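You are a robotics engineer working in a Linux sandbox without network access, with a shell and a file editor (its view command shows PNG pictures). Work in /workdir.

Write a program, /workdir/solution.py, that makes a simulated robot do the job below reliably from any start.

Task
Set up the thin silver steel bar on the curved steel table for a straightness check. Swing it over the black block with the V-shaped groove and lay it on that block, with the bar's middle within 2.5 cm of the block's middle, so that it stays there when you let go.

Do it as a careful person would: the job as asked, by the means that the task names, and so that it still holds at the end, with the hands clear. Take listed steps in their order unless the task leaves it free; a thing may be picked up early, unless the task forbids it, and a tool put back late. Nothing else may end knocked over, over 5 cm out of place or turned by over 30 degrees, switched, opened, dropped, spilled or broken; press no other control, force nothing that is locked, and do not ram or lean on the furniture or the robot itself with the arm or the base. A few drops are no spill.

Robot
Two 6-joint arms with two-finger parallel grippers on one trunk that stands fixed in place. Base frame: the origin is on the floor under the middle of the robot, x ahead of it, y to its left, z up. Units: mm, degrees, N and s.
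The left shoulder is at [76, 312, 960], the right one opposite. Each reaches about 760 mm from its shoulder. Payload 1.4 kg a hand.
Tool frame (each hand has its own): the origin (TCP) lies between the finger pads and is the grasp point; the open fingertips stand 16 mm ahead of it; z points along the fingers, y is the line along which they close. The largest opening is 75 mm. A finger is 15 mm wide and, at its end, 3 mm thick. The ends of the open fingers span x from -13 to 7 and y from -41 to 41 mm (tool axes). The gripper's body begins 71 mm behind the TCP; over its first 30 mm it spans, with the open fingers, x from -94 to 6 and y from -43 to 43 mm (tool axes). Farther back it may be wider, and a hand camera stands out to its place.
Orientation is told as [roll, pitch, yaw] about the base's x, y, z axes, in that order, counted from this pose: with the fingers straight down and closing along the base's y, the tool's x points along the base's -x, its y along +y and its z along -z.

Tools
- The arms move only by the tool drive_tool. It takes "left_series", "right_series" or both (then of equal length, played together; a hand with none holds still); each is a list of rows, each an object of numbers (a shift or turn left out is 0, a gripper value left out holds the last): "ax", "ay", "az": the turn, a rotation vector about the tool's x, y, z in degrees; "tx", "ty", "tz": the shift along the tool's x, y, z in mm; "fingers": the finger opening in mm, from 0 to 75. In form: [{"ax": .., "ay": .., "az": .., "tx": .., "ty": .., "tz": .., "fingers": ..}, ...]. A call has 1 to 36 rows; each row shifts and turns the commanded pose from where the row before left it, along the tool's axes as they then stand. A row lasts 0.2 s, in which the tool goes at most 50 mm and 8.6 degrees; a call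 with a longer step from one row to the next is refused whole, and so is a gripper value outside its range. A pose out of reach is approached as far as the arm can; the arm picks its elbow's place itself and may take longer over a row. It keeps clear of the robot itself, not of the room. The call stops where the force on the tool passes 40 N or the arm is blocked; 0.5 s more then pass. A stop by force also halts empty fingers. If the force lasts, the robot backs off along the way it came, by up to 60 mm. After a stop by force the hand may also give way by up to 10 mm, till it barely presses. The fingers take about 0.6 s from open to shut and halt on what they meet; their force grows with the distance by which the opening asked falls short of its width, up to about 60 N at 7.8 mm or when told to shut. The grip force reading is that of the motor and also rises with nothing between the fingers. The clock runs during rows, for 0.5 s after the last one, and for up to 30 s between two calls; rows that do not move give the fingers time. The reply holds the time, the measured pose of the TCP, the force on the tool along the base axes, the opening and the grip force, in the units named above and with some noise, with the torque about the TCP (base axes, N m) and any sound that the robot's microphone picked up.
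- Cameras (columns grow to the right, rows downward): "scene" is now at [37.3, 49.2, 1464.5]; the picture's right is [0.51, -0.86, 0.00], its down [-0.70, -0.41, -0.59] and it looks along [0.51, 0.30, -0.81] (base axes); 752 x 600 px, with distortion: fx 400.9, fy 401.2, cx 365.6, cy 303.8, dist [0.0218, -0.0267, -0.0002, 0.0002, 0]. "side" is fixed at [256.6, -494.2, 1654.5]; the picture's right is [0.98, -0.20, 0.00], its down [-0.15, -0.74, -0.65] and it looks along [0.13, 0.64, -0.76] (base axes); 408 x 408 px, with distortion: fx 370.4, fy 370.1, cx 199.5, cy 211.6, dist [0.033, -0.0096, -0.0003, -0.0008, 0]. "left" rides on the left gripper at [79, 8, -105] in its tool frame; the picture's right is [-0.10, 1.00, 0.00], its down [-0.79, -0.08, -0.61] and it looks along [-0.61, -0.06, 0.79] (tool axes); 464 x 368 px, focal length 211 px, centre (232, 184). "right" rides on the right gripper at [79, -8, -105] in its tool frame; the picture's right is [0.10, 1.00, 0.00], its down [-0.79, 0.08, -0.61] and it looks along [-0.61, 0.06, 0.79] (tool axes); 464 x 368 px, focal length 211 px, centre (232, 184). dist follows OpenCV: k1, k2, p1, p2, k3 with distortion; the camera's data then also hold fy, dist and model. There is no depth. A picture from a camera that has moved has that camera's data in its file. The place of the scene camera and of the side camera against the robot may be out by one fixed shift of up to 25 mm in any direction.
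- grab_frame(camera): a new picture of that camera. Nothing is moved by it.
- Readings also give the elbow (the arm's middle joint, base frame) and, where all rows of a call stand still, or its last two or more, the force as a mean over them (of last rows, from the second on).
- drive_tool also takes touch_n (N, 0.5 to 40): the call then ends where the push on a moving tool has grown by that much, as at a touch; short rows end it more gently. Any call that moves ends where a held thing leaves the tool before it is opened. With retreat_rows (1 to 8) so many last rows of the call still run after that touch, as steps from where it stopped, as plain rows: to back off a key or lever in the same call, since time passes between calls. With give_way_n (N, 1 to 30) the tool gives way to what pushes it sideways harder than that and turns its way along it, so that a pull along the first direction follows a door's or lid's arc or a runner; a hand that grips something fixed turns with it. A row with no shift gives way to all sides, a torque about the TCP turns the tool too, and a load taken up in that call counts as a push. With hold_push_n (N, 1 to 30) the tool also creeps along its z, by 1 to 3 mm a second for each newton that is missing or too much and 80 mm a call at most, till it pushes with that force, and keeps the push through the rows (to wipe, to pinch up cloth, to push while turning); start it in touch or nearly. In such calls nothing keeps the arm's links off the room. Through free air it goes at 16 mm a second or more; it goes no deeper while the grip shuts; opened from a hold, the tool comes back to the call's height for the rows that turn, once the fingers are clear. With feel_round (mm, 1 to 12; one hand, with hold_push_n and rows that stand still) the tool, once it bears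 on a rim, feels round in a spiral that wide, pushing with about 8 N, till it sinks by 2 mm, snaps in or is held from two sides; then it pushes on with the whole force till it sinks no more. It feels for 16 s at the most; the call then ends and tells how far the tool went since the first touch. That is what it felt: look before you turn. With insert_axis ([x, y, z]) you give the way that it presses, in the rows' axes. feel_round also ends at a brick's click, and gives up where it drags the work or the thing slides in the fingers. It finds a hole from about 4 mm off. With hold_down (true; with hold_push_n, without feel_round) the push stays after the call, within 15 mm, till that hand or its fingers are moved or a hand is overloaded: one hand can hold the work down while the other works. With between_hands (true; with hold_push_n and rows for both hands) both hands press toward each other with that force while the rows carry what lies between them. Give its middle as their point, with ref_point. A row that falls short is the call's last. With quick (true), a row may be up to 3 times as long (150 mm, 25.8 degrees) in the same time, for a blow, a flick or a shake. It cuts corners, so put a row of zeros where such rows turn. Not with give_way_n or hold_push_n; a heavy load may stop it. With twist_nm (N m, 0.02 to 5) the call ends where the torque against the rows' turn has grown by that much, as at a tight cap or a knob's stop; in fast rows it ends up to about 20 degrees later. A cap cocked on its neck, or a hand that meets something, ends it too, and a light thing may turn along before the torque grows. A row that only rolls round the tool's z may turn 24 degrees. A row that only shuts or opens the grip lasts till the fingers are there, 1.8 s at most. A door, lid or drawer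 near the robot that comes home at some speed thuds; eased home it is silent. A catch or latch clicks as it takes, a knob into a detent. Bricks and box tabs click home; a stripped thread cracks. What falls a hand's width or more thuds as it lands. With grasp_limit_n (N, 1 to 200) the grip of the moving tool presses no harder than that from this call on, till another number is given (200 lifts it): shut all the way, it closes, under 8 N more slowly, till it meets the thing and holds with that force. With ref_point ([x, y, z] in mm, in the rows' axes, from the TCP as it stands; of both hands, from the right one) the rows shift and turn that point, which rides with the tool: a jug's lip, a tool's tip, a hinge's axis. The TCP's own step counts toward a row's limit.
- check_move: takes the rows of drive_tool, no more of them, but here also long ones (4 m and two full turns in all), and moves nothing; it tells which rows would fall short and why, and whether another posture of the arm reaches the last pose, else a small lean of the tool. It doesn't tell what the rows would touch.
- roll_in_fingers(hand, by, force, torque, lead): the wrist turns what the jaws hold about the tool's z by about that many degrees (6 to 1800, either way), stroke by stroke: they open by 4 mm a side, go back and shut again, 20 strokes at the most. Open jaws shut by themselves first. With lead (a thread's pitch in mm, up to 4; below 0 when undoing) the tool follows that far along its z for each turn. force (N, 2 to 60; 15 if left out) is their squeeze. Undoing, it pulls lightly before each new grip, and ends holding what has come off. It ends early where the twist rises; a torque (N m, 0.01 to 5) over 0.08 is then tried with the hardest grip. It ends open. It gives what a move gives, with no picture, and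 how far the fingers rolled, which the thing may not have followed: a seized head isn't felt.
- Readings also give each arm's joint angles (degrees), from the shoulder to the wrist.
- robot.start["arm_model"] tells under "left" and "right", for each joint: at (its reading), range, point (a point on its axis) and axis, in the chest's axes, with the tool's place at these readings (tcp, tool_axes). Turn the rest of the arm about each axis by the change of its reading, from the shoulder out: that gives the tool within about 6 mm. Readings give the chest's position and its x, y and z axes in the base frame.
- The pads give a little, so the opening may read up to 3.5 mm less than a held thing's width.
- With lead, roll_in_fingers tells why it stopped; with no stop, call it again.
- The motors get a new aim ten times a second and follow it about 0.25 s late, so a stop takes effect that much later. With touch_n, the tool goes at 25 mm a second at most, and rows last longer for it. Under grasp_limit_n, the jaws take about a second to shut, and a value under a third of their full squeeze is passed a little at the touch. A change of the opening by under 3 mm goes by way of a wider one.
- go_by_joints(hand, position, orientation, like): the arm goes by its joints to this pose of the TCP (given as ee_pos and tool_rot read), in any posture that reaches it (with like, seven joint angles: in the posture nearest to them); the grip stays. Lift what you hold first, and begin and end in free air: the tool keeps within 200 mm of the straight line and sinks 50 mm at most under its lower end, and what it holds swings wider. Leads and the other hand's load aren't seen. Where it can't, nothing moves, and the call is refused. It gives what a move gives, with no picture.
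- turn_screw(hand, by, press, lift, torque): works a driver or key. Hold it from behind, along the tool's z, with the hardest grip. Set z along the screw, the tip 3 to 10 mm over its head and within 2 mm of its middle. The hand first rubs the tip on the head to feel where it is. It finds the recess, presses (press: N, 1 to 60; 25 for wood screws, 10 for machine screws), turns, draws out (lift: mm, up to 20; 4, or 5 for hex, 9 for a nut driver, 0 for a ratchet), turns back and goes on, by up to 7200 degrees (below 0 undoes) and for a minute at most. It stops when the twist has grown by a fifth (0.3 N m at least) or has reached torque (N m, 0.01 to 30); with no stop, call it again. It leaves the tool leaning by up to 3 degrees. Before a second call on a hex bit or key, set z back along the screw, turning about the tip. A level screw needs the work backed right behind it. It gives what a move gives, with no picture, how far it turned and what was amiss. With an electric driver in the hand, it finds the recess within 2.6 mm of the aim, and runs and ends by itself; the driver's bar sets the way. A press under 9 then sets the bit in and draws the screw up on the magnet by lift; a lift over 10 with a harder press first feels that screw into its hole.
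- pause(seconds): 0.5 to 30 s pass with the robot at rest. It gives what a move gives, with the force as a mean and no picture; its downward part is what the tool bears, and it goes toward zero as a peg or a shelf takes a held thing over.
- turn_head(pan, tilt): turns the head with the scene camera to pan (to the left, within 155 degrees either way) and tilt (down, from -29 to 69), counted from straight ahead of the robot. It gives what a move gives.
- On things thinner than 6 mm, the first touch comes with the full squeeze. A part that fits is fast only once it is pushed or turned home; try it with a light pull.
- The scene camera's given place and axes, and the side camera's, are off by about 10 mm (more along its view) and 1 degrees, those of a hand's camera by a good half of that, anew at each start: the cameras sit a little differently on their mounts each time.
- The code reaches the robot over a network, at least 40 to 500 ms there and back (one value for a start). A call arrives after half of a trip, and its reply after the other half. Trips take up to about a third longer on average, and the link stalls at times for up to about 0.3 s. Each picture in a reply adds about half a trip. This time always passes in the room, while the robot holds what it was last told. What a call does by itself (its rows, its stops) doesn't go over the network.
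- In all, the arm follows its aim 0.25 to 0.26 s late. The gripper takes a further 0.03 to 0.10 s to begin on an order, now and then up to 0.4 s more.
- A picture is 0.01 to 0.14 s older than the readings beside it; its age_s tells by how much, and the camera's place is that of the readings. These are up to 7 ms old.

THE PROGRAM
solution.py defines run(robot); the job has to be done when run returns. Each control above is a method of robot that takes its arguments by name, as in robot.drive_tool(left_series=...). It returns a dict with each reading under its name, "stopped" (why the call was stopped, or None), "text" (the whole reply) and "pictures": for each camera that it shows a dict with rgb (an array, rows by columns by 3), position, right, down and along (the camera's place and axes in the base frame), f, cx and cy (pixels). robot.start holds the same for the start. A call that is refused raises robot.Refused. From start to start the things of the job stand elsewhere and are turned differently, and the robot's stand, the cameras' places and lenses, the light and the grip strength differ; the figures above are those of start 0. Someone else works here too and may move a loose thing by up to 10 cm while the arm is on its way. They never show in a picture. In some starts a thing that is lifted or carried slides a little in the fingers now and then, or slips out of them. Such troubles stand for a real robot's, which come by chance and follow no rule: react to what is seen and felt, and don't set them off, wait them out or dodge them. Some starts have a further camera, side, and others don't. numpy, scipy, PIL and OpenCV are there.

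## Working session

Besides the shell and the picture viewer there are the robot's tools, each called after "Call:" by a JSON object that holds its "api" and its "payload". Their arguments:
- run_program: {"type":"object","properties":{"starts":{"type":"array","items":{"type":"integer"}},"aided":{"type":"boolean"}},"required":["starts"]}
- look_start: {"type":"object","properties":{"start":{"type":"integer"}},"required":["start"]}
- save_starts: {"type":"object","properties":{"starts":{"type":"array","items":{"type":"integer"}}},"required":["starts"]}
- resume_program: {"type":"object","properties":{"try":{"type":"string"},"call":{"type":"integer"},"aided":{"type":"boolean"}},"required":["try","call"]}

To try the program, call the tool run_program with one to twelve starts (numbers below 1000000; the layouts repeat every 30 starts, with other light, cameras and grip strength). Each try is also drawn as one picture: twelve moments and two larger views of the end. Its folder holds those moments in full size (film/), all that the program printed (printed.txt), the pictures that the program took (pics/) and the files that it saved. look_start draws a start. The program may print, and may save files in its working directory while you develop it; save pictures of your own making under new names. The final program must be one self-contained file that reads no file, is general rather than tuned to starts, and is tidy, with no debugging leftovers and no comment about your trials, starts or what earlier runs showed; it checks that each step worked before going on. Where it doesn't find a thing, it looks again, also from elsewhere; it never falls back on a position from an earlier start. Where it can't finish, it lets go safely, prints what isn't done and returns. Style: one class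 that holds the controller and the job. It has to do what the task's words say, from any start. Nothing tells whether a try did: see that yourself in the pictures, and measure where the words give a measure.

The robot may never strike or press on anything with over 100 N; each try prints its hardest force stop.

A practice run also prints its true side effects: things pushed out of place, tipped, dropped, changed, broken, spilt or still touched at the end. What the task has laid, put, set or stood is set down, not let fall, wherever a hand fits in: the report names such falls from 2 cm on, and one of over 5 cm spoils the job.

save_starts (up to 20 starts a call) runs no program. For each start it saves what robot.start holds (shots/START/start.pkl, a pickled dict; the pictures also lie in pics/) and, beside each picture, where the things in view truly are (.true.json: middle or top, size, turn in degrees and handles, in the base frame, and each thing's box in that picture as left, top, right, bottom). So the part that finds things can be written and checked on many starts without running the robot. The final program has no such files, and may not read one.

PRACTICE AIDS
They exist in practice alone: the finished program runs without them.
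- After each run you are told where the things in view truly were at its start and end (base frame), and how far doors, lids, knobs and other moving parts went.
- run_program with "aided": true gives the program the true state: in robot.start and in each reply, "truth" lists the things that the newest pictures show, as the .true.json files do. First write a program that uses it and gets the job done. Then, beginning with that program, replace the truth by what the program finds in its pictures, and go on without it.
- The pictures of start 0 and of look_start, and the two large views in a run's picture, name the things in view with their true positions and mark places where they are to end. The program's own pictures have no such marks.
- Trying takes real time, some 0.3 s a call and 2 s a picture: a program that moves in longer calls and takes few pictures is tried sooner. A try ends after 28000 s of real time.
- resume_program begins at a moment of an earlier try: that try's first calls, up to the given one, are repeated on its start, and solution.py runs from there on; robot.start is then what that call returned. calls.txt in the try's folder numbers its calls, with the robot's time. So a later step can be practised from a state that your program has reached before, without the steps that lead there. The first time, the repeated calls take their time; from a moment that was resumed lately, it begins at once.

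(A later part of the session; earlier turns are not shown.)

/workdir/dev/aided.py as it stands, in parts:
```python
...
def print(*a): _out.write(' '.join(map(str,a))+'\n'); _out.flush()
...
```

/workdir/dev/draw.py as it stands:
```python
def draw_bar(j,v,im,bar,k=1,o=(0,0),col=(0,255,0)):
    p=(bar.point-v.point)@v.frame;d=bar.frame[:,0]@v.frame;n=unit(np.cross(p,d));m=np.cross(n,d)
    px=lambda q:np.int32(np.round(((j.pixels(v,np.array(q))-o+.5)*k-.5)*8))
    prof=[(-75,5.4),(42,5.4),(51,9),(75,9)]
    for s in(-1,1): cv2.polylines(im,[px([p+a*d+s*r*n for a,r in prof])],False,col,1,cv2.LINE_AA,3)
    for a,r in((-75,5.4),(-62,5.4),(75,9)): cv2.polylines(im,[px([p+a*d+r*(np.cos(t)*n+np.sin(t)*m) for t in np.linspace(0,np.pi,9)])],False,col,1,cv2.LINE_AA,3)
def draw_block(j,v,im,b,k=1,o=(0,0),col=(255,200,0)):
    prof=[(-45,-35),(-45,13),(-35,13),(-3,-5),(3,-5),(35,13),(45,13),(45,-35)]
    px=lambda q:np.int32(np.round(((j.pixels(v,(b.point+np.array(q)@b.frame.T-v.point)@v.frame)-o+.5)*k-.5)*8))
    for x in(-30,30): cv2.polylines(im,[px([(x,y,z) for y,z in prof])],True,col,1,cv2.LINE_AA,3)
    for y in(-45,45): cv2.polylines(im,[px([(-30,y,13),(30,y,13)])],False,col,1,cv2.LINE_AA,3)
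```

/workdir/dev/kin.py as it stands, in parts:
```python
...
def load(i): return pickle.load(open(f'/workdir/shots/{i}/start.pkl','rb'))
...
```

```bash
cd /workdir; sed -n 620,870p dev/core.py; cat dev/tail.py; cat dev/f_drop.py; cat dev/mk.sh
```

```text
        pinch, tool, _ = self.hand()
        return Pose(pinch + tool @ self.held.point, tool @ self.held.frame)

    def intrusion(self, pinch, tool, opening):
        """How deep the fingers, the gripper's body or the hand camera would reach into the block."""
        half = opening / 2
        parts = [(79, 8, -113, 27)] + [(x, side * y, z, size) for side in (-1, 1) for x, y, z, size in (
            (0, half + 2, 0, 9), (-9, half + 2, 0, 9), (-6, half + 4, -22, 13), (-12, half + 12, -55, 20),
            (-15, 35, -90, 24))]
        parts = np.array(parts, float)
        x, y, z = np.abs((pinch + parts[:, :3] @ tool.T - self.block.point) @ self.block.frame + SEAT_HEIGHT * UP).T
        outside = np.maximum([x - 30, y - 45, z - np.interp(y, [3, 35], [30, 48])], 0)
        return max((parts[:, 3] - np.linalg.norm(outside, axis=0)).max(), 0)

    def strain(self, point, tool, slack):
        return self.solve(point, self.tilt_at(point).T @ tool, slack)[1]

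    def is_by_block(self, bar):
        """Whether a bar that was lifted before has come down so near the block that it may rest on it."""
        return self.home is not None and distance(bar, self.block) < 110

    def is_raised(self):
        """Whether the bar lies on the block or leans on it, rather than flat on the table."""
        return self.is_by_block(self.bar) and self.bar.point[2] > self.table_level() + 10

    def bar_axis(self):
        """The bar's direction, taken as level unless it rests on the block."""
        return unit(self.bar.frame[:, 0] * [1, 1, self.is_raised()])

    def grasp_pose(self, way, lean, station, up):
        """The hand's pose over a station of the bar, which is counted that way from its middle."""
        ahead = toward(self.bar_axis(), way)
        return self.bar.point + station * ahead + up * UP, leaning_tool(ahead, lean)

    def best_station(self):
        """The grasp nearest to the bar's middle that keeps its near end in the hand camera's picture."""
        return min(self.camera_shift[0] - 3, 0)

    def plan_grasp(self):
        """The way, lean, station and opening at which the bar is best taken and then laid, or None."""
        plans = []
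        axis, groove = self.bar_axis(), level_frame(self.block.frame[:, 0])[:, 0]
        back, up = APPROACH[-1]
        for way, lean, shift in product((axis, -axis), (10, 18, 25, 30, 34, 38), range(-48, 37, 12)):
            station = self.best_station() + shift
            point, tool = grasp = self.grasp_pose(way, lean, station, 0)
            if not -60 < station * (way @ axis) < 36 or tool[2, 2] > -0.78:  # off the shaft, or the camera too low
                continue
            hover = self.grasp_pose(way, lean, min(station, self.best_station()) - back, up)
            cost = ((lean - 25) / (9 if lean > 25 else 15)) ** 2 + (shift / (10 if shift > 0 else 14)) ** 2
            cost += sum(20 for missed in self.missed if np.linalg.norm((point - missed)[:2]) < 12)
            crowding, opening = min((max(self.intrusion(*pose, opening) for pose in (grasp, hover)) ** 2 / 3
                                     + (42 - opening) / 6, opening) for opening in (42, 28))
            plans.append((cost + crowding, way, lean, station, opening))
        chosen, least = None, np.inf
        for cost, way, lean, station, opening in sorted(plans, key=lambda plan: plan[0]):
            if cost > least:
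                break
            strain = self.strain(*self.grasp_pose(way, lean, station, 0), AT_BAR)
            cost += strain
            if not self.is_raised():
                cost += min(self.strain(self.block.point + station * ahead + 15 * UP,
                                        leaning_tool(ahead, lean), AT_BLOCK) for ahead in (groove, -groove))
            if strain < 100 and cost < least:
                chosen, least = (way, lean, station, opening), cost
        return chosen

    def follow_bar(self):
        """Measures the bar anew from close by; False unless it is seen whole, about where it was."""
        view = self.view()
        if self.is_by_block(self.bar):  # the bar may be dim or hidden here, so the block guides the hand
            block = self.fit_block(view, self.block)
            if block.score > BLOCK_SEEN and distance(block, self.block) < 25:
                self.bar, self.block = self.bar._replace(point=self.bar.point + block.point - self.block.point), block
            self.bar = self.fit_bar(view, self.bar, (3, 5, 1.5, 0, 1, 2)) or self.bar
            return True
        before = self.bar._replace(frame=frame_along(self.bar_axis()))
        bar = self.fit_bar(view, before, (14, 9, 8, 0, 3, 4))
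        if bar is None:
            return False
        self.bar = bar
        return not self.is_cut_off(view, bar) and distance(bar, before) < 25 and bar.point[2] > self.table_level() - 25

    def hover(self, point, tool, opening, **options):
        """Moves the empty hand to the pose, or as much over it as it takes to keep clear of the block."""
        while self.intrusion(point, tool, opening) > 0:
            point = point + 3 * UP
        return self.move(point, tool, **options)

    def approach(self, way, lean, station, opening):
        """Closes in on the bar, looking at it after each step, until the fingers stand over the station."""
        self.set_fingers(opening)
        for back, up in APPROACH:
            pose = self.grasp_pose(way, lean, min(station, self.best_station()) - back, up)
            if not self.hover(*pose, opening, slack=LOOSE if up > 30 else AT_BAR) or not self.follow_bar():
                return False
        return self.hover(*self.grasp_pose(way, lean, station, 22), opening, slack=AT_BAR, tolerance=opening / 6)

    def straddle(self, point):
        """Lowers the fingers on both sides of the bar, down to the table unless the bar is raised."""
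        lowest = point[2] + (2 if self.is_raised() else -40)
        borne = self.press(lowest)
        if borne and (self.is_by_block(self.bar) or abs(self.hand().frame[2, 1]) > 0.1):
            self.set_fingers(20)  # only one finger may have touched, and narrower they get lower
            borne = self.press(lowest)
        return borne or self.is_raised()

    def pick(self, way, lean, station, opening):
        """Takes the bar and lifts it; True if it is held."""
        if not self.approach(way, lean, station, opening):
            return False
        point = self.grasp_pose(way, lean, station, 0)[0]
        if self.straddle(point):
            self.set_fingers(0)
        if not 6 < self.gap() < 14:
            self.missed.append(point)
            self.set_fingers(26)
            return False
        pinch, axis = self.hand().point, self.bar_axis()
        if not self.is_raised():
            axis = axis + 0.03 * UP  # the socket props up its end
        self.hold(Pose(pinch + axis * ((self.bar.point - pinch) @ axis), frame_along(axis)))
        self.see_held_bar(self.view())
        self.home = self.home or Pose(self.carried().point, level_frame(way))
        self.missed = []
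        self.rise()
        return self.held is not None

    def holding_pose(self, point, ahead):
        """The hand's pose that has the held bar's middle at the point, the fingers leaning ahead along it."""
        socket = self.held.frame[:, 0]
        tool = leaning_tool(ahead, np.degrees(np.arcsin(-np.sign(socket[0]) * socket[2])))
        return point - tool @ self.held.point, tool

    def lay_pose(self, way, back, up):
        """The hand's pose that has the held bar along the groove, back and up from its seat."""
        groove = toward(self.block.frame[:, 0], way)
        back -= np.sign(self.held.frame[0, 0]) * SOCKET_BIAS
        return self.holding_pose(self.block.point - back * groove + up * UP, groove)

    def lay_error(self, way):
        """The held bar's place against its seat: that way along the groove, across and up."""
        point, tool = self.lay_pose(way, 0, 0)
        offset = self.carried().point - (point + tool @ self.held.point)
        return offset @ frame_along(toward(self.block.frame[:, 0], way))

    def follow_block(self):
        """Measures the block and the held bar anew; False if the block is no longer where it was."""
        view = self.view()
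        self.see_held_bar(view)
        block = self.fit_block(view, self.block)
        if block.score < BLOCK_KEPT or distance(block, self.block) > 25:
            return False
        self.block = block
        return True

    def seat_bar(self):
        """Swings the bar over the block and lowers it into the groove; True once it rests there."""
        groove = self.block.frame[:, 0]
        way = min((groove, -groove), key=lambda way: self.strain(*self.lay_pose(way, 0, 15), AT_BLOCK)
                  + 0.3 * way @ self.hand().frame[:, 0])
        for back, up in (25, 60), (PRESS_DRIFT, 28), (PRESS_DRIFT, 22), (PRESS_DRIFT, 22):
            if not self.move(*self.lay_pose(way, back, up), AT_BLOCK) or not self.follow_block():
                return False
            along, across, _ = self.lay_error(way)
            if up < 30 and abs(along + back) < 5 and abs(across) < 4:
                break
        if not self.press(self.hand().point[2] - 50) or not self.follow_block():
            return False
        return (np.abs(self.lay_error(way)) < [11, 10, 15]).all()

    def let_go(self):
        self.bar, self.held = self.carried(), None
        self.set_fingers(26)
        self.rise()

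    def lay(self):
        """Lays the held bar on the block; True if it was let go there."""
        for _ in range(4):
            if self.seat_bar():
                self.let_go()
                return True
            if self.held is None or not self.rise():
                break
            if not self.see_block(self.view(), self.block) and not self.find_block():
                break
            if self.held is None:
                break
        self.put_back()
        return False

    def put_back(self):
        """Sets a bar that is still held down where it first lay."""
        place, frame, _ = self.home
        for up in (95, 30):
            if self.held is not None and self.rise():
                self.move(*self.holding_pose(place + up * UP, frame[:, 0]), AT_BAR)
        if self.held is not None:
            self.press(place[2] - 40)
        if self.held is not None:
            self.let_go()

    def bar_is_laid(self):
        """Whether the bar is seen lying in the groove, near enough to the block's middle."""
        for swing in (0, 35):
            self.look_at(self.block.point - 25 * UP, swing)
            view = self.view()
            if self.see_block(view, self.block):
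                bar = self.fit_bar(view, self.block, (25, 1.5, 2, 0, 1.5, 1))
                if bar is not None and distance(bar, self.block) < ALLOWED_OFFSET:
                    return True
        return False

    def work(self):
        """Does the job; returns what kept it from that, or None."""
        if not self.find_block():
            return "the block was not found"
        for _ in range(ATTEMPTS):
            if not self.find_bar():
                return "the bar was not found"
            plan = self.plan_grasp()
            if plan is None:
                return "the bar is out of reach"
            if not self.pick(*plan):
                continue
            if self.is_raised():  # such a hold is too uncertain to lay the bar by
                self.put_back()
            elif self.lay() and self.bar_is_laid():
                return None
        return "it could not be taken and laid in %d attempts" % ATTEMPTS

    def run(self):
        try:
            trouble = self.work()
        except self.robot.Refused as refusal:
            trouble = "the robot refused a call: %s" % refusal
        try:
            if self.held is not None:
                self.put_back()
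            self.park()
        except self.robot.Refused as refusal:
            print("The hand is not parked: %s" % refusal)
        print("The bar lies on the block." if trouble is None else "The bar is not laid on the block: %s." % trouble)


def run(robot):
    Job(robot).run()


# ================= development only =================
import pickle, time, functools
_out = open('trace.txt', 'w')
def log(*a): _out.write(' '.join(map(str, a)) + '\n'); _out.flush()
np.set_printoptions(precision=0, suppress=True, linewidth=200)
def r(x, n=0): return ('[' + ' '.join('%.*f' % (n, v) for v in np.ravel(x)) + ']')
def yp(f): return 'yaw %.0f pitch %.0f' % (np.degrees(np.arctan2(f[1, 0], f[0, 0])), np.degrees(np.arcsin(f[2, 0])))
class Rec:
    def __init__(s, robot): s._r = robot; s.start = robot.start; s.Refused = robot.Refused; s.calls = []; s.truth = {}; s.note(robot.start)
    def note(s, reply):
        for t in reply.get('truth') or []: s.truth[t['name']] = t
    def __getattr__(s, name):
        def call(**kw):
            reply = getattr(s._r, name)(**kw); s.calls.append((name, kw, reply)); s.note(reply); s.last = reply
            if reply.get('stopped'): log('      !! STOP', name, reply['stopped'])
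            for l in reply['text'].split('\n'):
                if 'out of reach' in l or l.startswith('sound'): log('      !!', l[:200])
            return reply
        return call
class Dev(Job):
    depth = 0; tiles = None
    def say(s, *a): log('  ' * s.depth + ' '.join(map(str, a)))
    def view(s, camera='left'):
        v = Job.view(s, camera); v.rgb = s.robot.last['pictures'][camera]['rgb'].copy(); v.camera = camera
        p = s.robot.last['pictures'][camera]
        if 'dist' in p: v.rgb = cv2.undistort(v.rgb, np.array([[v.focal, 0, v.centre[0]], [0, v.focal, v.centre[1]], [0, 0, 1]]), np.array(p['dist']))
        v.n = len(s.tiles or []); v.fits = []; s.tiles = (s.tiles or []) + [SimpleNamespace(**{k: x for k, x in vars(v).items() if k not in ('shade', 'slope', 'tint', 'clutter')})]
        b, k = s.robot.truth.get('extension bar'), s.robot.truth.get('vee block')
        s.say('VIEW', v.n, camera, 'call', len(s.robot.calls), 't', s.robot.last.get('t'), *(['| T bar', r(b['centre']), round((b['yaw'] + 360) % 360 - 180), round(b['tilt'])] if b else []), *(['block', r(k['centre']), round(k['yaw'] + 90)] if k else []))
        return v
    def fit(s, view, score, guess, spread, first_blur, **kw):
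        t = time.time(); p = Job.fit(s, view, score, guess, spread, first_blur, **kw)
        name = getattr(score, 'func', score).__name__[:-6] or 'joint'
        s.say('  fit', name, spread, '%.2f' % p.score, r(p.point), yp(p.frame), 'moved', r((p.point - guess.point) @ guess.frame), '%.1fs' % (time.time() - t))
        if hasattr(view, 'fits'): view.fits.append((name, p))
        return p
    def move(s, point, tool, slack=LOOSE, **kw):
        n = len(s.robot.calls); ok = Job.move(s, point, tool, slack, **kw); h = s.hand()
        s.say('move', r(point), 'err', r(h.point - point), r(turn_vector(h.frame @ tool.T)), 'q', r(s.angles()), 'calls', len(s.robot.calls) - n, ok)
        return ok
    def sheet(s):
        ims = []
        for v in s.tiles or []:
            im = np.ascontiguousarray(np.uint8(255 * (v.rgb[..., ::-1] / 255.) ** 0.7))
            for name, p in v.fits:
                good = p.score > (0.6 if name == 'bar' else 0.42)
                if name == 'bar': draw_bar(s, v, im, p, col=(0, 255, 0) if good else (0, 0, 255))
                if name == 'block': draw_block(s, v, im, p, col=(255, 200, 0) if good else (0, 0, 255))
            im = cv2.resize(im, (464, 368), interpolation=cv2.INTER_AREA)
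            cv2.putText(im, '%d ' % v.n + ' '.join('%s%.2f' % (n[:2], p.score) for n, p in v.fits), (4, 16), 0, .5, (0, 255, 255), 1, cv2.LINE_AA); ims.append(im)
        for k in range(0, len(ims), 16):
            part = ims[k:k + 16]; part += [ims[0] * 0] * (-len(part) % 4)
            cv2.imwrite('sheet%d.png' % (k // 16), np.vstack([np.hstack(part[i:i + 4]) for i in range(0, len(part), 4)]))
def _wrap(name, extra=None):
    f = getattr(Job, name)
    def g(s, *a, **k):
        s.say('>', name, *[x if np.isscalar(x) else '' for x in a]); s.depth += 1
        try: res = f(s, *a, **k)
        finally: s.depth -= 1
        s.say('<', name, res, extra(s) if extra else ''); return res
    setattr(Dev, name, g)
def _held(s): return '' if s.held is None else 'held %s pitch %.0f gap %.1f' % (r(s.held.point), np.degrees(np.arcsin(s.held.frame[2, 0])), s.gap())
for _n in ('approach', 'straddle', 'find_bar', 'plan_grasp', 'lay', 'put_back', 'bar_is_laid', 'work'): _wrap(_n)
_wrap('find_block', lambda s: 'shift %s tilt %s' % (r(s.camera_shift), r(s.arm_tilt, 1)))
_wrap('pick', _held); _wrap('press', lambda s: r(s.hand().point) + r(s.reading['left_wrist_force']))
_wrap('follow_block', lambda s: _held(s) + (' err ' + r(s.lay_error(-s.hand().frame[:, 0])) if s.held is not None else '')); _wrap('seat_bar')
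ATTEMPTS = 6
def run(robot):
    rec = Rec(robot); j = Dev(rec)
    try: j.run()
    finally:
        j.sheet(); pickle.dump((rec.start, rec.calls), open('calls.pkl', 'wb'))

# fault for testing: the bar is let fall near or over the block on the first carry
_seat = Dev.seat_bar
def _faulty(s):
    if getattr(s, 'dropped', False): return _seat(s)
    s.dropped = True
    g = np.random.default_rng(int(abs(s.block.point[0]) * 1000))
    way = toward(s.block.frame[:, 0], s.hand().frame[:, 2])
    p, t = s.lay_pose(way, g.uniform(-10, 50), 45)
    side = g.uniform(-50, 50); yaw = g.uniform(-45, 45)
    s.move(p + side * s.block.frame[:, 1], turn(yaw * UP) @ t)
    s.say('FAULT side %.0f yaw %.0f' % (side, yaw))
    s.drive([{'fingers': 30}]); s.bar, s.held = s.carried() if s.held else s.bar, None
    return False
Dev.seat_bar = _faulty
#!/bin/bash
cd /workdir; cat dev/core.py dev/draw.py dev/tail.py $@ > solution.py; python3 -c "import ast;ast.parse(open('solution.py').read())"
```

```bash
cd /workdir/runs/011_start91; ls; cat calls.txt | cut -c1-260 | sed -n 40,75p; cat trace.txt | cut -c1-220 | head -120
```

```text
calls.pkl
calls.txt
film
film.png
pics
printed.txt
sheet0.png
sheet1.png
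sheet2.png
solution.py
trace.txt
40 124.9 s drive_tool
41 125.9 s drive_tool
42 128.0 s drive_tool
43 129.0 s drive_tool
44 129.1 s grab_frame
45 132.9 s drive_tool
46 134.6 s drive_tool
47 138.4 s drive_tool
48 138.5 s grab_frame
49 142.6 s drive_tool
50 142.7 s grab_frame
51 146.7 s drive_tool
52 146.7 s grab_frame
53 151.1 s drive_tool
54 151.1 s grab_frame
55 155.9 s drive_tool
56 158.1 s drive_tool
57 158.2 s grab_frame
58 161.1 s drive_tool
59 163.3 s drive_tool
60 165.1 s drive_tool
61 166.3 s drive_tool
62 168.5 s drive_tool
63 168.6 s grab_frame
64 174.8 s drive_tool
65 174.9 s grab_frame
66 181.2 s drive_tool
67 181.3 s grab_frame
68 189.8 s drive_tool
69 189.9 s grab_frame
70 202.4 s drive_tool
71 202.5 s grab_frame
72 207.0 s grab_frame
73 208.8 s grab_frame
74 219.4 s drive_tool
75 220.6 s turn_head
> work
  > find_block
    VIEW 0 scene call 1 t None | T bar [476 171 954] -30 0 block [621 105 969] -11
      fit block (130, 240, 15, 0, 0, 50) 0.62 [618 112 997] yaw -12 pitch 0 moved [98 -88 17] 8.3s
      fit bar (140, 240, 15, 0, 0, 400) 0.69 [471 181 971] yaw -30 pitch 0 moved [-49 -19 18] 2.1s
    move [552 135 1112] err [-9 7 2] [-6 -21 0] q [18 31 40 65 90 -0] calls 1 True
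      fit finger (8, 5, 8, 0, 0, 0) 0.77 [528 143 1124] yaw 161 pitch -44 moved [4 -3 -9] 0.9s
    VIEW 1 left call 3 t None | T bar [476 171 954] -30 0 block [621 105 969] -11
      fit block (15, 15, 15, 5, 5, 6) 0.53 [619 107 964] yaw -11 pitch -2 moved [2 -5 -33] 4.9s
  < find_block True shift [-4 3 9] tilt [0.6 -1.6 0.0]
  > find_bar
    move [404 201 1055] err [7 -4 -5] [-0 -1 -1] q [16 12 73 73 89 -0] calls 1 True
    VIEW 2 left call 5 t None | T bar [476 171 954] -30 0 block [621 105 969] -11
      fit bar (100, 100, 10, 0, 3, 400) 0.95 [472 178 947] yaw -29 pitch -1 moved [0 -3 7] 3.3s
      fit block (15, 15, 15, 5, 5, 6) 0.63 [625 110 963] yaw -14 pitch 0 moved [1 4 -4] 1.8s
  < find_bar True 
  > plan_grasp
  < plan_grasp (array([ 1., -0., -0.]), 38, np.float64(-19.372590113497704), 42) 
  > pick  38 -19.372590113497704 42
    > approach  38 -19.372590113497704 42
      move [418 207 1022] err [-2 0 1] [0 0 0] q [11 -2 100 47 79 -14] calls 1 True
      VIEW 3 left call 8 t None | T bar [476 171 954] -30 0 block [621 105 969] -11
        fit bar (14, 9, 8, 0, 3, 4) 1.20 [473 176 943] yaw -29 pitch -1 moved [2 -1 -4] 2.4s
        fit bar (14, 9, 8, 0, 3, 4) 0.92 [470 177 947] yaw 152 pitch -1 moved [2 1 -0] 1.0s
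      move [434 198 985] err [0 3 6] [-0 -1 0] q [11 1 104 39 79 -14] calls 1 True
      VIEW 4 left call 10 t None | T bar [476 171 954] -30 0 block [621 105 969] -11
        fit bar (14, 9, 8, 0, 3, 4) 1.23 [475 172 941] yaw -30 pitch -0 moved [4 -2 -2] 3.2s
        fit bar (14, 9, 8, 0, 3, 4) 0.97 [475 172 942] yaw 151 pitch -2 moved [-4 2 -1] 2.6s
      move [448 188 965] err [-0 -2 0] [-0 -0 -1] q [13 5 105 34 79 -13] calls 1 True
      VIEW 5 left call 12 t None | T bar [476 171 954] -30 0 block [621 105 969] -11
        fit bar (14, 9, 8, 0, 3, 4) 1.20 [477 172 942] yaw -29 pitch -0 moved [1 1 1] 1.1s
        fit bar (14, 9, 8, 0, 3, 4) 0.99 [476 172 943] yaw 152 pitch -1 moved [-1 0 2] 0.6s
      move [460 182 964] err [-3 1 -5] [0 1 -0] q [13 8 103 34 80 -12] calls 1 True
    < approach True 
    > straddle 
      > press 901.783906335713
      < press True [459 182 946][0 1 6]
    < straddle True 
    VIEW 6 left call 17 t None | T bar [476 170 954] -29 0 block [621 105 969] -11
      fit bar (9, 1.2, 2, 0, 3.5, 0.7) 0.65 [474 172 944] yaw -30 pitch -1 moved [-3 -1 -2] 1.3s
    move [460 181 1023] err [-1 -0 -5] [0 1 0] q [14 9 90 47 80 -12] calls 2 True
  < pick True held [-12 -0 11] pitch 39 gap 10.0
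  > lay
    move [573 139 1009] err [-0 -0 -1] [-2 -2 -0] q [22 44 39 66 114 38] calls 2 True
    FAULT side 15 yaw 35
    > put_back
    < put_back None 
  < lay False 
  > find_bar
    move [571 139 1023] err [4 -1 -10] [-1 -2 0] q [22 43 41 64 114 38] calls 1 True
    move [519 165 1051] err [-1 -1 3] [-3 -9 0] q [16 35 42 74 89 0] calls 1 True
    VIEW 7 left call 26 t None | T bar [559 157 954] 41 11 block [621 105 969] -11
      fit bar (100, 100, 10, 0, 3, 400) 0.77 [559 162 945] yaw 41 pitch 1 moved [-27 16 9] 2.9s
      fit block (15, 15, 15, 5, 5, 6) 0.63 [627 109 966] yaw -13 pitch -1 moved [2 -1 3] 1.6s
      fit bar (45, 45, 12, 0, 12, 400) 0.80 [557 163 948] yaw 40 pitch -2 moved [-70 54 -18] 1.0s
    move [535 97 1054] err [-3 3 9] [-15 -19 -2] q [23 37 39 74 103 66] calls 1 True
    VIEW 8 left call 28 t None | T bar [559 157 954] 41 11 block [621 105 969] -11
      fit bar (100, 100, 10, 0, 3, 400) 0.86 [567 167 930] yaw 42 pitch 1 moved [-19 22 -9] 1.2s
      fit block (15, 15, 15, 5, 5, 6) 0.64 [627 111 965] yaw -11 pitch -2 moved [-0 2 -1] 1.1s
      fit bar (45, 45, 12, 0, 12, 400) 0.89 [550 154 953] yaw 41 pitch -6 moved [-77 43 -12] 0.9s
    move [570 213 1053] err [-2 -1 -4] [2 -23 2] q [9 37 42 72 76 -65] calls 1 True
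    VIEW 9 left call 30 t None | T bar [559 157 954] 41 11 block [621 105 969] -11
      fit bar (100, 100, 10, 0, 3, 400) 1.00 [570 146 928] yaw 41 pitch 0 moved [-16 1 -10] 1.7s
      fit block (15, 15, 15, 5, 5, 6) 0.56 [626 102 964] yaw -10 pitch -1 moved [0 -9 -1] 1.7s
      fit bar (45, 45, 12, 0, 12, 400) 1.01 [567 151 935] yaw 41 pitch 0 moved [-59 49 -28] 2.1s
      fit joint (14, 14, 14, 0, 12, 14) 0.98 [566 152 936] yaw 43 pitch 1 moved [0 2 1] 7.6s
      fit joint (14, 14, 14, 0, 12, 14) 0.93 [563 156 942] yaw -140 pitch -1 moved [-1 -6 7] 5.4s
  < find_bar True 
  > plan_grasp
  < plan_grasp (array([1., 1., 0.]), 38, np.float64(-19.372590113497704), 42) 
  > pick  38 -19.372590113497704 42
    > approach  38 -19.372590113497704 42
      move [521 111 1011] err [1 1 -1] [-5 -6 -2] q [29 40 45 75 123 66] calls 1 True
      VIEW 10 left call 33 t None | T bar [559 157 954] 41 11 block [621 105 969] -11
        fit block (15, 15, 15, 5, 5, 6) 0.64 [627 114 971] yaw -11 pitch -0 moved [-1 12 7] 2.2s
        fit bar (3, 5, 1.5, 0, 1, 2) 1.09 [564 165 944] yaw 41 pitch 2 moved [-1 3 0] 2.4s
        fit bar (3, 5, 1.5, 0, 1, 2) 0.93 [567 169 944] yaw -140 pitch -2 moved [-3 -4 1] 2.4s
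      move [531 136 986] err [-2 -3 5] [-1 -2 -0] q [27 42 44 75 124 62] calls 1 True
      VIEW 11 left call 35 t None | T bar [559 157 954] 41 11 block [621 105 969] -11
        fit block (15, 15, 15, 5, 5, 6) 0.58 [633 116 969] yaw -11 pitch -1 moved [5 3 -2] 1.8s
        fit bar (3, 5, 1.5, 0, 1, 2) 1.04 [569 169 943] yaw 41 pitch 3 moved [0 2 1] 1.2s
        fit bar (3, 5, 1.5, 0, 1, 2) 0.90 [571 171 944] yaw -140 pitch -3 moved [-3 -3 2] 2.1s
      move [545 148 967] err [-0 2 -1] [0 -0 0] q [24 47 42 75 124 61] calls 1 True
      VIEW 12 left call 37 t None | T bar [559 157 954] 41 11 block [621 105 969] -11
        fit block (15, 15, 15, 5, 5, 6) 0.47 [630 114 971] yaw -10 pitch -1 moved [-2 -2 2] 3.3s
        fit bar (3, 5, 1.5, 0, 1, 2) 0.89 [566 165 945] yaw 41 pitch 2 moved [-1 -1 -0] 1.4s
        fit bar (3, 5, 1.5, 0, 1, 2) 0.89 [568 167 947] yaw -139 pitch -3 moved [-1 1 1] 1.7s
      move [552 153 967] err [0 1 -0] [0 -0 0] q [24 48 40 75 123 59] calls 1 True
    < approach True 
    > straddle 
      > press 905.4169924110003
      < press True [553 154 951][4 -3 6]
      > press 905.4169924110003
      < press True [548 158 951][-4 0 4]
    < straddle True 
    VIEW 13 left call 44 t None | T bar [555 162 954] 40 1 block [621 105 969] -11
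      fit bar (9, 1.2, 2, 0, 3.5, 0.7) 0.61 [557 166 951] yaw 40 pitch 3 moved [-6 -0 0] 1.6s
    move [548 158 1031] err [-2 -1 1] [-6 -6 -1] q [23 40 41 74 120 58] calls 2 True
  < pick True held [-10 -0 7] pitch 36 gap 10.1
  > lay
    > seat_bar
      move [591 121 1032] err [-4 3 10] [-10 -5 0] q [17 41 39 59 88 11] calls 1 True
      > follow_block
        VIEW 14 left call 48 t None | T bar [595 119 1050] -10 10 block [621 105 969] -11
          fit bar (9, 1.2, 2, 0, 3.5, 0.7) 0.69 [598 122 1040] yaw -9 pitch 3 moved [-1 -0 -3] 1.7s
          fit block (15, 15, 15, 5, 5, 6) 0.63 [629 107 968] yaw -11 pitch -1 moved [-0 -7 -3] 3.3s
      < follow_block True held [-7 -0 9] pitch 38 gap 10.1 err [-32 8 71]
      move [612 110 999] err [2 3 1] [-9 -3 0] q [17 48 38 54 88 10] calls 1 True
      > follow_block
        VIEW 15 left call 50 t None | T bar [623 110 1008] -11 9 block [621 105 969] -11
          fit bar (9, 1.2, 2, 0, 3.5, 0.7) 0.70 [620 111 996] yaw -10 pitch 5 moved [-5 -0 -2] 1.0s
          fit block (15, 15, 15, 5, 5, 6) 0.59 [628 103 971] yaw -10 pitch -1 moved [0 -4 3] 1.0s
      < follow_block True held [-2 -0 7] pitch 36 gap 10.1 err [-7 6 25]
      move [617 105 998] err [-1 -1 -4] [-19 -3 -1] q [15 47 42 49 78 14] calls 1 True
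      > follow_block
        VIEW 16 left call 52 t None | T bar [624 100 1001] -12 18 block [621 105 969] -11
          fit bar (9, 1.2, 2, 0, 3.5, 0.7) 0.71 [622 101 990] yaw -10 pitch 5 moved [0 -0 -0] 2.7s
          fit block (15, 15, 15, 5, 5, 6) 0.61 [629 105 971] yaw -10 pitch -1 moved [0 2 0] 2.5s
      < follow_block True held [-2 -0 7] pitch 36 gap 10.1 err [-3 -5 18]
      move [617 107 998] err [-0 -2 1] [-19 -3 -1] q [15 48 39 51 78 15] calls 1 True
```

```bash
cd /workdir/runs/011_start91; sed -n 120,165p trace.txt | cut -c1-220; cat printed.txt | tail -30; python3 - <<'E'
import pickle
st,calls=pickle.load(open('calls.pkl','rb'))
for i in range(50,64):
    n,kw,r=calls[i]
    print(i+1,n,{k:(v if k!='left_series' else len(v)) for k,v in kw.items()}, r.get('left_ee_pos'), r.get('left_tool_rot'), r.get('left_wrist_force'), r.get('left_finger_gap'), [ (t['name'],t['centre'],t['tilt']) for t in r.get('truth') or [] if t['name']=='extension bar'])
    if i>=56: print('     ', r['text'][:700].replace('\n',' | '))
E
```

```text
      move [617 107 998] err [-0 -2 1] [-19 -3 -1] q [15 48 39 51 78 15] calls 1 True
      > follow_block
        VIEW 17 left call 54 t None | T bar [624 100 1007] -12 19 block [621 105 969] -11
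          fit bar (9, 1.2, 2, 0, 3.5, 0.7) 0.69 [624 102 995] yaw -10 pitch 5 moved [1 -0 -1] 2.0s
          fit block (15, 15, 15, 5, 5, 6) 0.58 [629 106 972] yaw -9 pitch -1 moved [-0 0 0] 1.5s
      < follow_block True held [-2 -0 9] pitch 36 gap 10.1 err [-2 -4 23]
      > press 949.3684619983155
      < press True [621 106 980][7 -2 5]
      > follow_block
        VIEW 18 left call 57 t None | T bar [630 102 989] -11 19 block [621 105 969] -11
          fit bar (9, 1.2, 2, 0, 3.5, 0.7) 0.76 [628 102 975] yaw -9 pitch 6 moved [-1 -0 0] 0.6s
          fit block (15, 15, 15, 5, 5, 6) 0.52 [628 105 970] yaw -10 pitch -2 moved [-0 -1 -2] 1.2s
      < follow_block True held [-2 -0 8] pitch 36 gap 10.0 err [3 -2 5]
    < seat_bar True 
    move [622 102 1030] err [-0 1 -1] [-3 -1 0] q [14 46 39 48 75 17] calls 2 True
  < lay True 
  > bar_is_laid
    move [562 127 1060] err [-4 4 -1] [-7 -16 0] q [18 38 39 65 88 0] calls 1 True
    VIEW 19 left call 63 t None | T bar [1502 -138 9] -11 0 block [621 105 969] -11
      fit block (15, 15, 15, 5, 5, 6) 0.63 [627 106 967] yaw -11 pitch -1 moved [-1 1 -3] 2.9s
      fit bar (25, 1.5, 2, 0, 1.5, 1) -0.02 [564 118 968] yaw -12 pitch -0 moved [-64 -0 -0] 1.7s
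      fit bar (25, 1.5, 2, 0, 1.5, 1) -0.00 [577 115 967] yaw 169 pitch -0 moved [51 1 -0] 1.5s
    move [560 86 1057] err [-6 1 11] [-20 -18 -1] q [21 37 40 63 91 40] calls 1 True
    VIEW 20 left call 65 t None | T bar [1502 -138 9] -11 0 block [621 105 969] -11
      fit block (15, 15, 15, 5, 5, 6) 0.64 [628 106 965] yaw -9 pitch -1 moved [0 1 -1] 2.1s
      fit bar (25, 1.5, 2, 0, 1.5, 1) 0.09 [616 107 965] yaw -11 pitch -4 moved [-11 -1 -0] 2.4s
      fit bar (25, 1.5, 2, 0, 1.5, 1) 0.03 [635 104 964] yaw 171 pitch 5 moved [-8 2 -1] 3.0s
  < bar_is_laid False 
  > find_bar
    move [562 126 1053] err [-5 -1 1] [-6 -16 0] q [19 38 40 64 90 1] calls 1 True
    VIEW 21 left call 67 t None | T bar [1502 -138 9] -11 0 block [621 105 969] -11
      fit bar (100, 100, 10, 0, 3, 400) 0.31 [760 219 939] yaw -86 pitch -0 moved [133 116 1] 1.5s
      fit block (15, 15, 15, 5, 5, 6) 0.64 [627 109 967] yaw -9 pitch -1 moved [-1 2 1] 1.4s
      fit bar (45, 45, 12, 0, 12, 400) 0.41 [675 209 979] yaw -140 pitch 23 moved [48 100 12] 2.9s
    move [575 57 1055] err [-2 2 -3] [-21 -25 -2] q [24 40 40 61 100 66] calls 1 True
    VIEW 22 left call 69 t None | T bar [1502 -138 9] -11 0 block [621 105 969] -11
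      fit bar (100, 100, 10, 0, 3, 400) 0.17 [659 97 925] yaw -10 pitch -1 moved [31 -6 -14] 1.9s
      fit block (15, 15, 15, 5, 5, 6) 0.63 [627 109 967] yaw -11 pitch -2 moved [-0 0 0] 1.6s
      fit bar (45, 45, 12, 0, 12, 400) 0.31 [639 76 962] yaw -10 pitch -7 moved [12 -34 -5] 2.6s
    move [614 172 1055] err [0 -2 -3] [1 -33 2] q [14 40 41 59 78 -65] calls 1 True
    VIEW 23 left call 71 t None | T bar [1502 -138 9] -11 0 block [621 105 969] -11
      fit bar (100, 100, 10, 0, 3, 400) 0.33 [661 134 938] yaw -9 pitch 1 moved [33 31 -2] 1.5s
      fit block (15, 15, 15, 5, 5, 6) 0.55 [627 103 964] yaw -10 pitch -1 moved [1 -7 -2] 1.4s
      fit bar (45, 45, 12, 0, 12, 400) 0.36 [761 127 971] yaw -37 pitch 4 moved [135 24 7] 2.0s
    VIEW 24 scene call 72 t None | T bar [1502 -138 9] -11 0 block [621 105 969] -11
      fit bar (140, 240, 15, 0, 0, 400) 0.29 [658 -8 956] yaw 69 pitch 0 moved [138 -208 3] 1.3s
The bar is not laid on the block: the bar was not found.
51 drive_tool {'left_series': 6} [611.3, 107.3, 999.5] [-23.1, -37.4, 2.5] [-2.2, 0.2, -1.1] 10.1 [('extension bar', [624.0, 100.0, 1001.0], 18)]
52 grab_frame {'camera': 'left'} None None None None [('extension bar', [624.0, 100.0, 1001.0], 18)]
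53 drive_tool {'left_series': 5} [612.2, 108.1, 1005.2] [-23.6, -37.3, 3.4] [-6.0, 1.3, -3.3] 10.1 [('extension bar', [624.0, 100.0, 1007.0], 19)]
54 grab_frame {'camera': 'left'} None None None None [('extension bar', [624.0, 100.0, 1007.0], 19)]
55 drive_tool {'left_series': 8, 'hold_push_n': 2, 'insert_axis': [0.6296321160396187, 0.31224771149411323, 0.7113822918221685]} [615.9, 109.1, 985.8] [-23.9, -37.8, 3.7] [6.7, -1.4, 3.3] 10.1 [('extension bar', [629.0, 102.0, 988.0], 19)]
56 drive_tool {'left_series': 8, 'hold_push_n': 2, 'insert_axis': [0.6363860389777409, 0.31377385940063124, 0.7046692660752659]} [616.3, 108.8, 985.3] [-24.3, -38.7, 4.0] [6.8, -1.7, 5.1] 10.0 [('extension bar', [630.0, 102.0, 989.0], 19)]
57 grab_frame {'camera': 'left'} None None None None [('extension bar', [630.0, 102.0, 989.0], 19)]
      taken
58 drive_tool {'left_series': 1} [617.1, 104.8, 988.8] [-25.6, -39.0, 4.7] [6.0, -1.2, 4.8] 26.0 [('extension bar', [848.0, 29.0, 641.0], 95)]
      t: 161.1 | left_ee_pos: [617.1, 104.8, 988.8] | left_tool_rot: [-25.6, -39.0, 4.7] | left_wrist_force: [6.0, -1.2, 4.8] | left_mean force: [3.8, -0.81, 3.22] | left_wrist_torque: [-0.03, 0.1, -0.06] | left_finger_gap: 26.0 | left_finger_force: 0.0 | left_joint angles: [14.7, 45.1, 0.0, 49.6, 41.2, 77.4, 15.4] | left_elbow: [259.5, 247.8, 1147.3] | right_ee_pos: [398.5, -298.4, 885.1] | right_tool_rot: [0.3, -0.5, 0.5] | right_wrist_force: [0.4, 0.7, -0.3] | right_mean force: [-0.01, -0.1, -0.14] | right_wrist_torque: [-0.04, 0.0, 0.02] | right_finger_gap: 74.9 | right_finger_force: 0.1 | right_joint angles: [0.2, 26.7, 0.0, 93.3, 59.6, 89.7, -0.3] | right_elbow: [196.8, -299.3, 1198.0] | left joints allow a turn about the tool's
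59 drive_tool {'left_series': 7} [616.6, 106.6, 1018.3] [-27.9, -39.0, 6.6] [-1.8, 0.1, -3.1] 26.0 [('extension bar', [1502.0, -138.0, 9.0], 0)]
      t: 163.3 | left_ee_pos: [616.6, 106.6, 1018.3] | left_tool_rot: [-27.9, -39.0, 6.6] | left_wrist_force: [-1.8, 0.1, -3.1] | left_mean force: [-4.64, 0.16, -2.99] | left_wrist_torque: [0.02, -0.08, 0.08] | left_finger_gap: 26.0 | left_finger_force: 0.0 | left_joint angles: [14.1, 46.0, 0.0, 41.8, 47.2, 76.0, 16.4] | left_elbow: [263.5, 247.9, 1145.3] | right_ee_pos: [398.5, -298.4, 885.1] | right_tool_rot: [0.3, -0.5, 0.5] | right_wrist_force: [-0.1, 0.4, 0.3] | right_mean force: [-0.2, 0.0, 0.11] | right_wrist_torque: [-0.01, -0.03, 0.04] | right_finger_gap: 74.9 | right_finger_force: 0.1 | right_joint angles: [0.2, 26.7, 0.0, 93.3, 59.6, 89.7, -0.3] | right_elbow: [196.8, -299.3, 1198.0] | left joints allow a turn about the too
60 drive_tool {'left_series': 5} [616.9, 106.0, 1034.7] [-29.4, -40.2, 7.3] [-1.1, 0.8, -2.0] 26.0 [('extension bar', [1502.0, -138.0, 9.0], 0)]
      t: 165.1 | left_ee_pos: [616.9, 106.0, 1034.7] | left_tool_rot: [-29.4, -40.2, 7.3] | left_wrist_force: [-1.1, 0.8, -2.0] | left_mean force: [-2.42, -0.12, -2.66] | left_wrist_torque: [0.03, -0.05, -0.01] | left_finger_gap: 26.0 | left_finger_force: 0.0 | left_joint angles: [13.9, 45.7, 0.0, 39.4, 48.3, 75.3, 16.6] | left_elbow: [266.8, 250.1, 1143.0] | right_ee_pos: [398.5, -298.4, 885.1] | right_tool_rot: [0.3, -0.5, 0.5] | right_wrist_force: [0.1, -0.2, -0.3] | right_mean force: [0.31, 0.26, 0.26] | right_wrist_torque: [0.01, 0.01, 0.0] | right_finger_gap: 74.9 | right_finger_force: 0.0 | right_joint angles: [0.2, 26.7, 0.0, 93.3, 59.6, 89.7, -0.3] | right_elbow: [196.8, -299.3, 1198.0] | left joints allow a turn about the to
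61 drive_tool {'left_series': 1} [616.7, 105.2, 1036.2] [-30.1, -40.3, 8.0] [0.0, -0.5, -1.3] 74.6 [('extension bar', [1502.0, -138.0, 9.0], 0)]
      t: 166.3 | left_ee_pos: [616.7, 105.2, 1036.2] | left_tool_rot: [-30.1, -40.3, 8.0] | left_wrist_force: [0.0, -0.5, -1.3] | left_mean force: [2.95, -0.88, -0.14] | left_wrist_torque: [0.02, -0.03, 0.01] | left_finger_gap: 74.6 | left_finger_force: 0.0 | left_joint angles: [13.9, 45.2, 0.0, 40.3, 47.5, 75.1, 17.1] | left_elbow: [259.2, 250.7, 1143.7] | right_ee_pos: [398.5, -298.4, 885.1] | right_tool_rot: [0.3, -0.5, 0.5] | right_wrist_force: [-0.4, 0.0, -0.8] | right_mean force: [0.12, 0.02, 0.06] | right_wrist_torque: [-0.04, 0.03, 0.01] | right_finger_gap: 74.9 | right_finger_force: 0.0 | right_joint angles: [0.2, 26.7, 0.0, 93.3, 59.6, 89.7, -0.3] | right_elbow: [196.8, -299.3, 1198.0] | left joints allow a turn about the to
62 drive_tool {'left_series': 7} [553.6, 132.7, 1064.9] [-2.2, -38.1, -17.4] [0.2, 1.4, -1.8] 74.6 [('extension bar', [1502.0, -138.0, 9.0], 0)]
      t: 168.5 | left_ee_pos: [553.6, 132.7, 1064.9] | left_tool_rot: [-2.2, -38.1, -17.4] | left_wrist_force: [0.2, 1.4, -1.8] | left_mean force: [0.41, 0.14, -1.62] | left_wrist_torque: [-0.06, -0.03, -0.01] | left_finger_gap: 74.6 | left_finger_force: 0.0 | left_joint angles: [18.1, 37.8, 0.0, 39.4, 64.7, 88.2, 0.5] | left_elbow: [233.8, 242.2, 1169.7] | right_ee_pos: [398.5, -298.4, 885.1] | right_tool_rot: [0.3, -0.5, 0.5] | right_wrist_force: [-0.2, 0.7, 0.0] | right_mean force: [0.12, -0.06, 0.05] | right_wrist_torque: [-0.03, 0.0, -0.02] | right_finger_gap: 74.9 | right_finger_force: 0.1 | right_joint angles: [0.2, 26.7, 0.0, 93.3, 59.6, 89.7, -0.3] | right_elbow: [196.8, -299.3, 1198.0] | left joints allow a turn about the to
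63 grab_frame {'camera': 'left'} None None None None [('extension bar', [1502.0, -138.0, 9.0], 0)]
      taken
64 drive_tool {'left_series': 11} [549.2, 89.0, 1073.8] [-27.0, -29.7, 27.0] [-0.9, 0.7, 0.3] 74.6 [('extension bar', [1502.0, -138.0, 9.0], 0)]
      t: 174.8 | left_ee_pos: [549.2, 89.0, 1073.8] | left_tool_rot: [-27.0, -29.7, 27.0] | left_wrist_force: [-0.9, 0.7, 0.3] | left_mean force: [-0.37, 0.93, 0.21] | left_wrist_torque: [0.04, 0.03, -0.02] | left_finger_gap: 74.6 | left_finger_force: 0.0 | left_joint angles: [20.7, 37.1, 0.0, 40.5, 63.1, 91.2, 40.0] | left_elbow: [225.2, 234.9, 1174.0] | right_ee_pos: [398.5, -298.4, 885.1] | right_tool_rot: [0.3, -0.5, 0.5] | right_wrist_force: [0.1, -0.7, 0.2] | right_mean force: [-0.19, -0.16, 0.09] | right_wrist_torque: [-0.05, 0.01, 0.01] | right_finger_gap: 74.9 | right_finger_force: 0.1 | right_joint angles: [0.2, 26.7, 0.0, 93.3, 59.6, 89.7, -0.3] | right_elbow: [196.8, -299.3, 1198.0] | left joints allow a turn about the too
```

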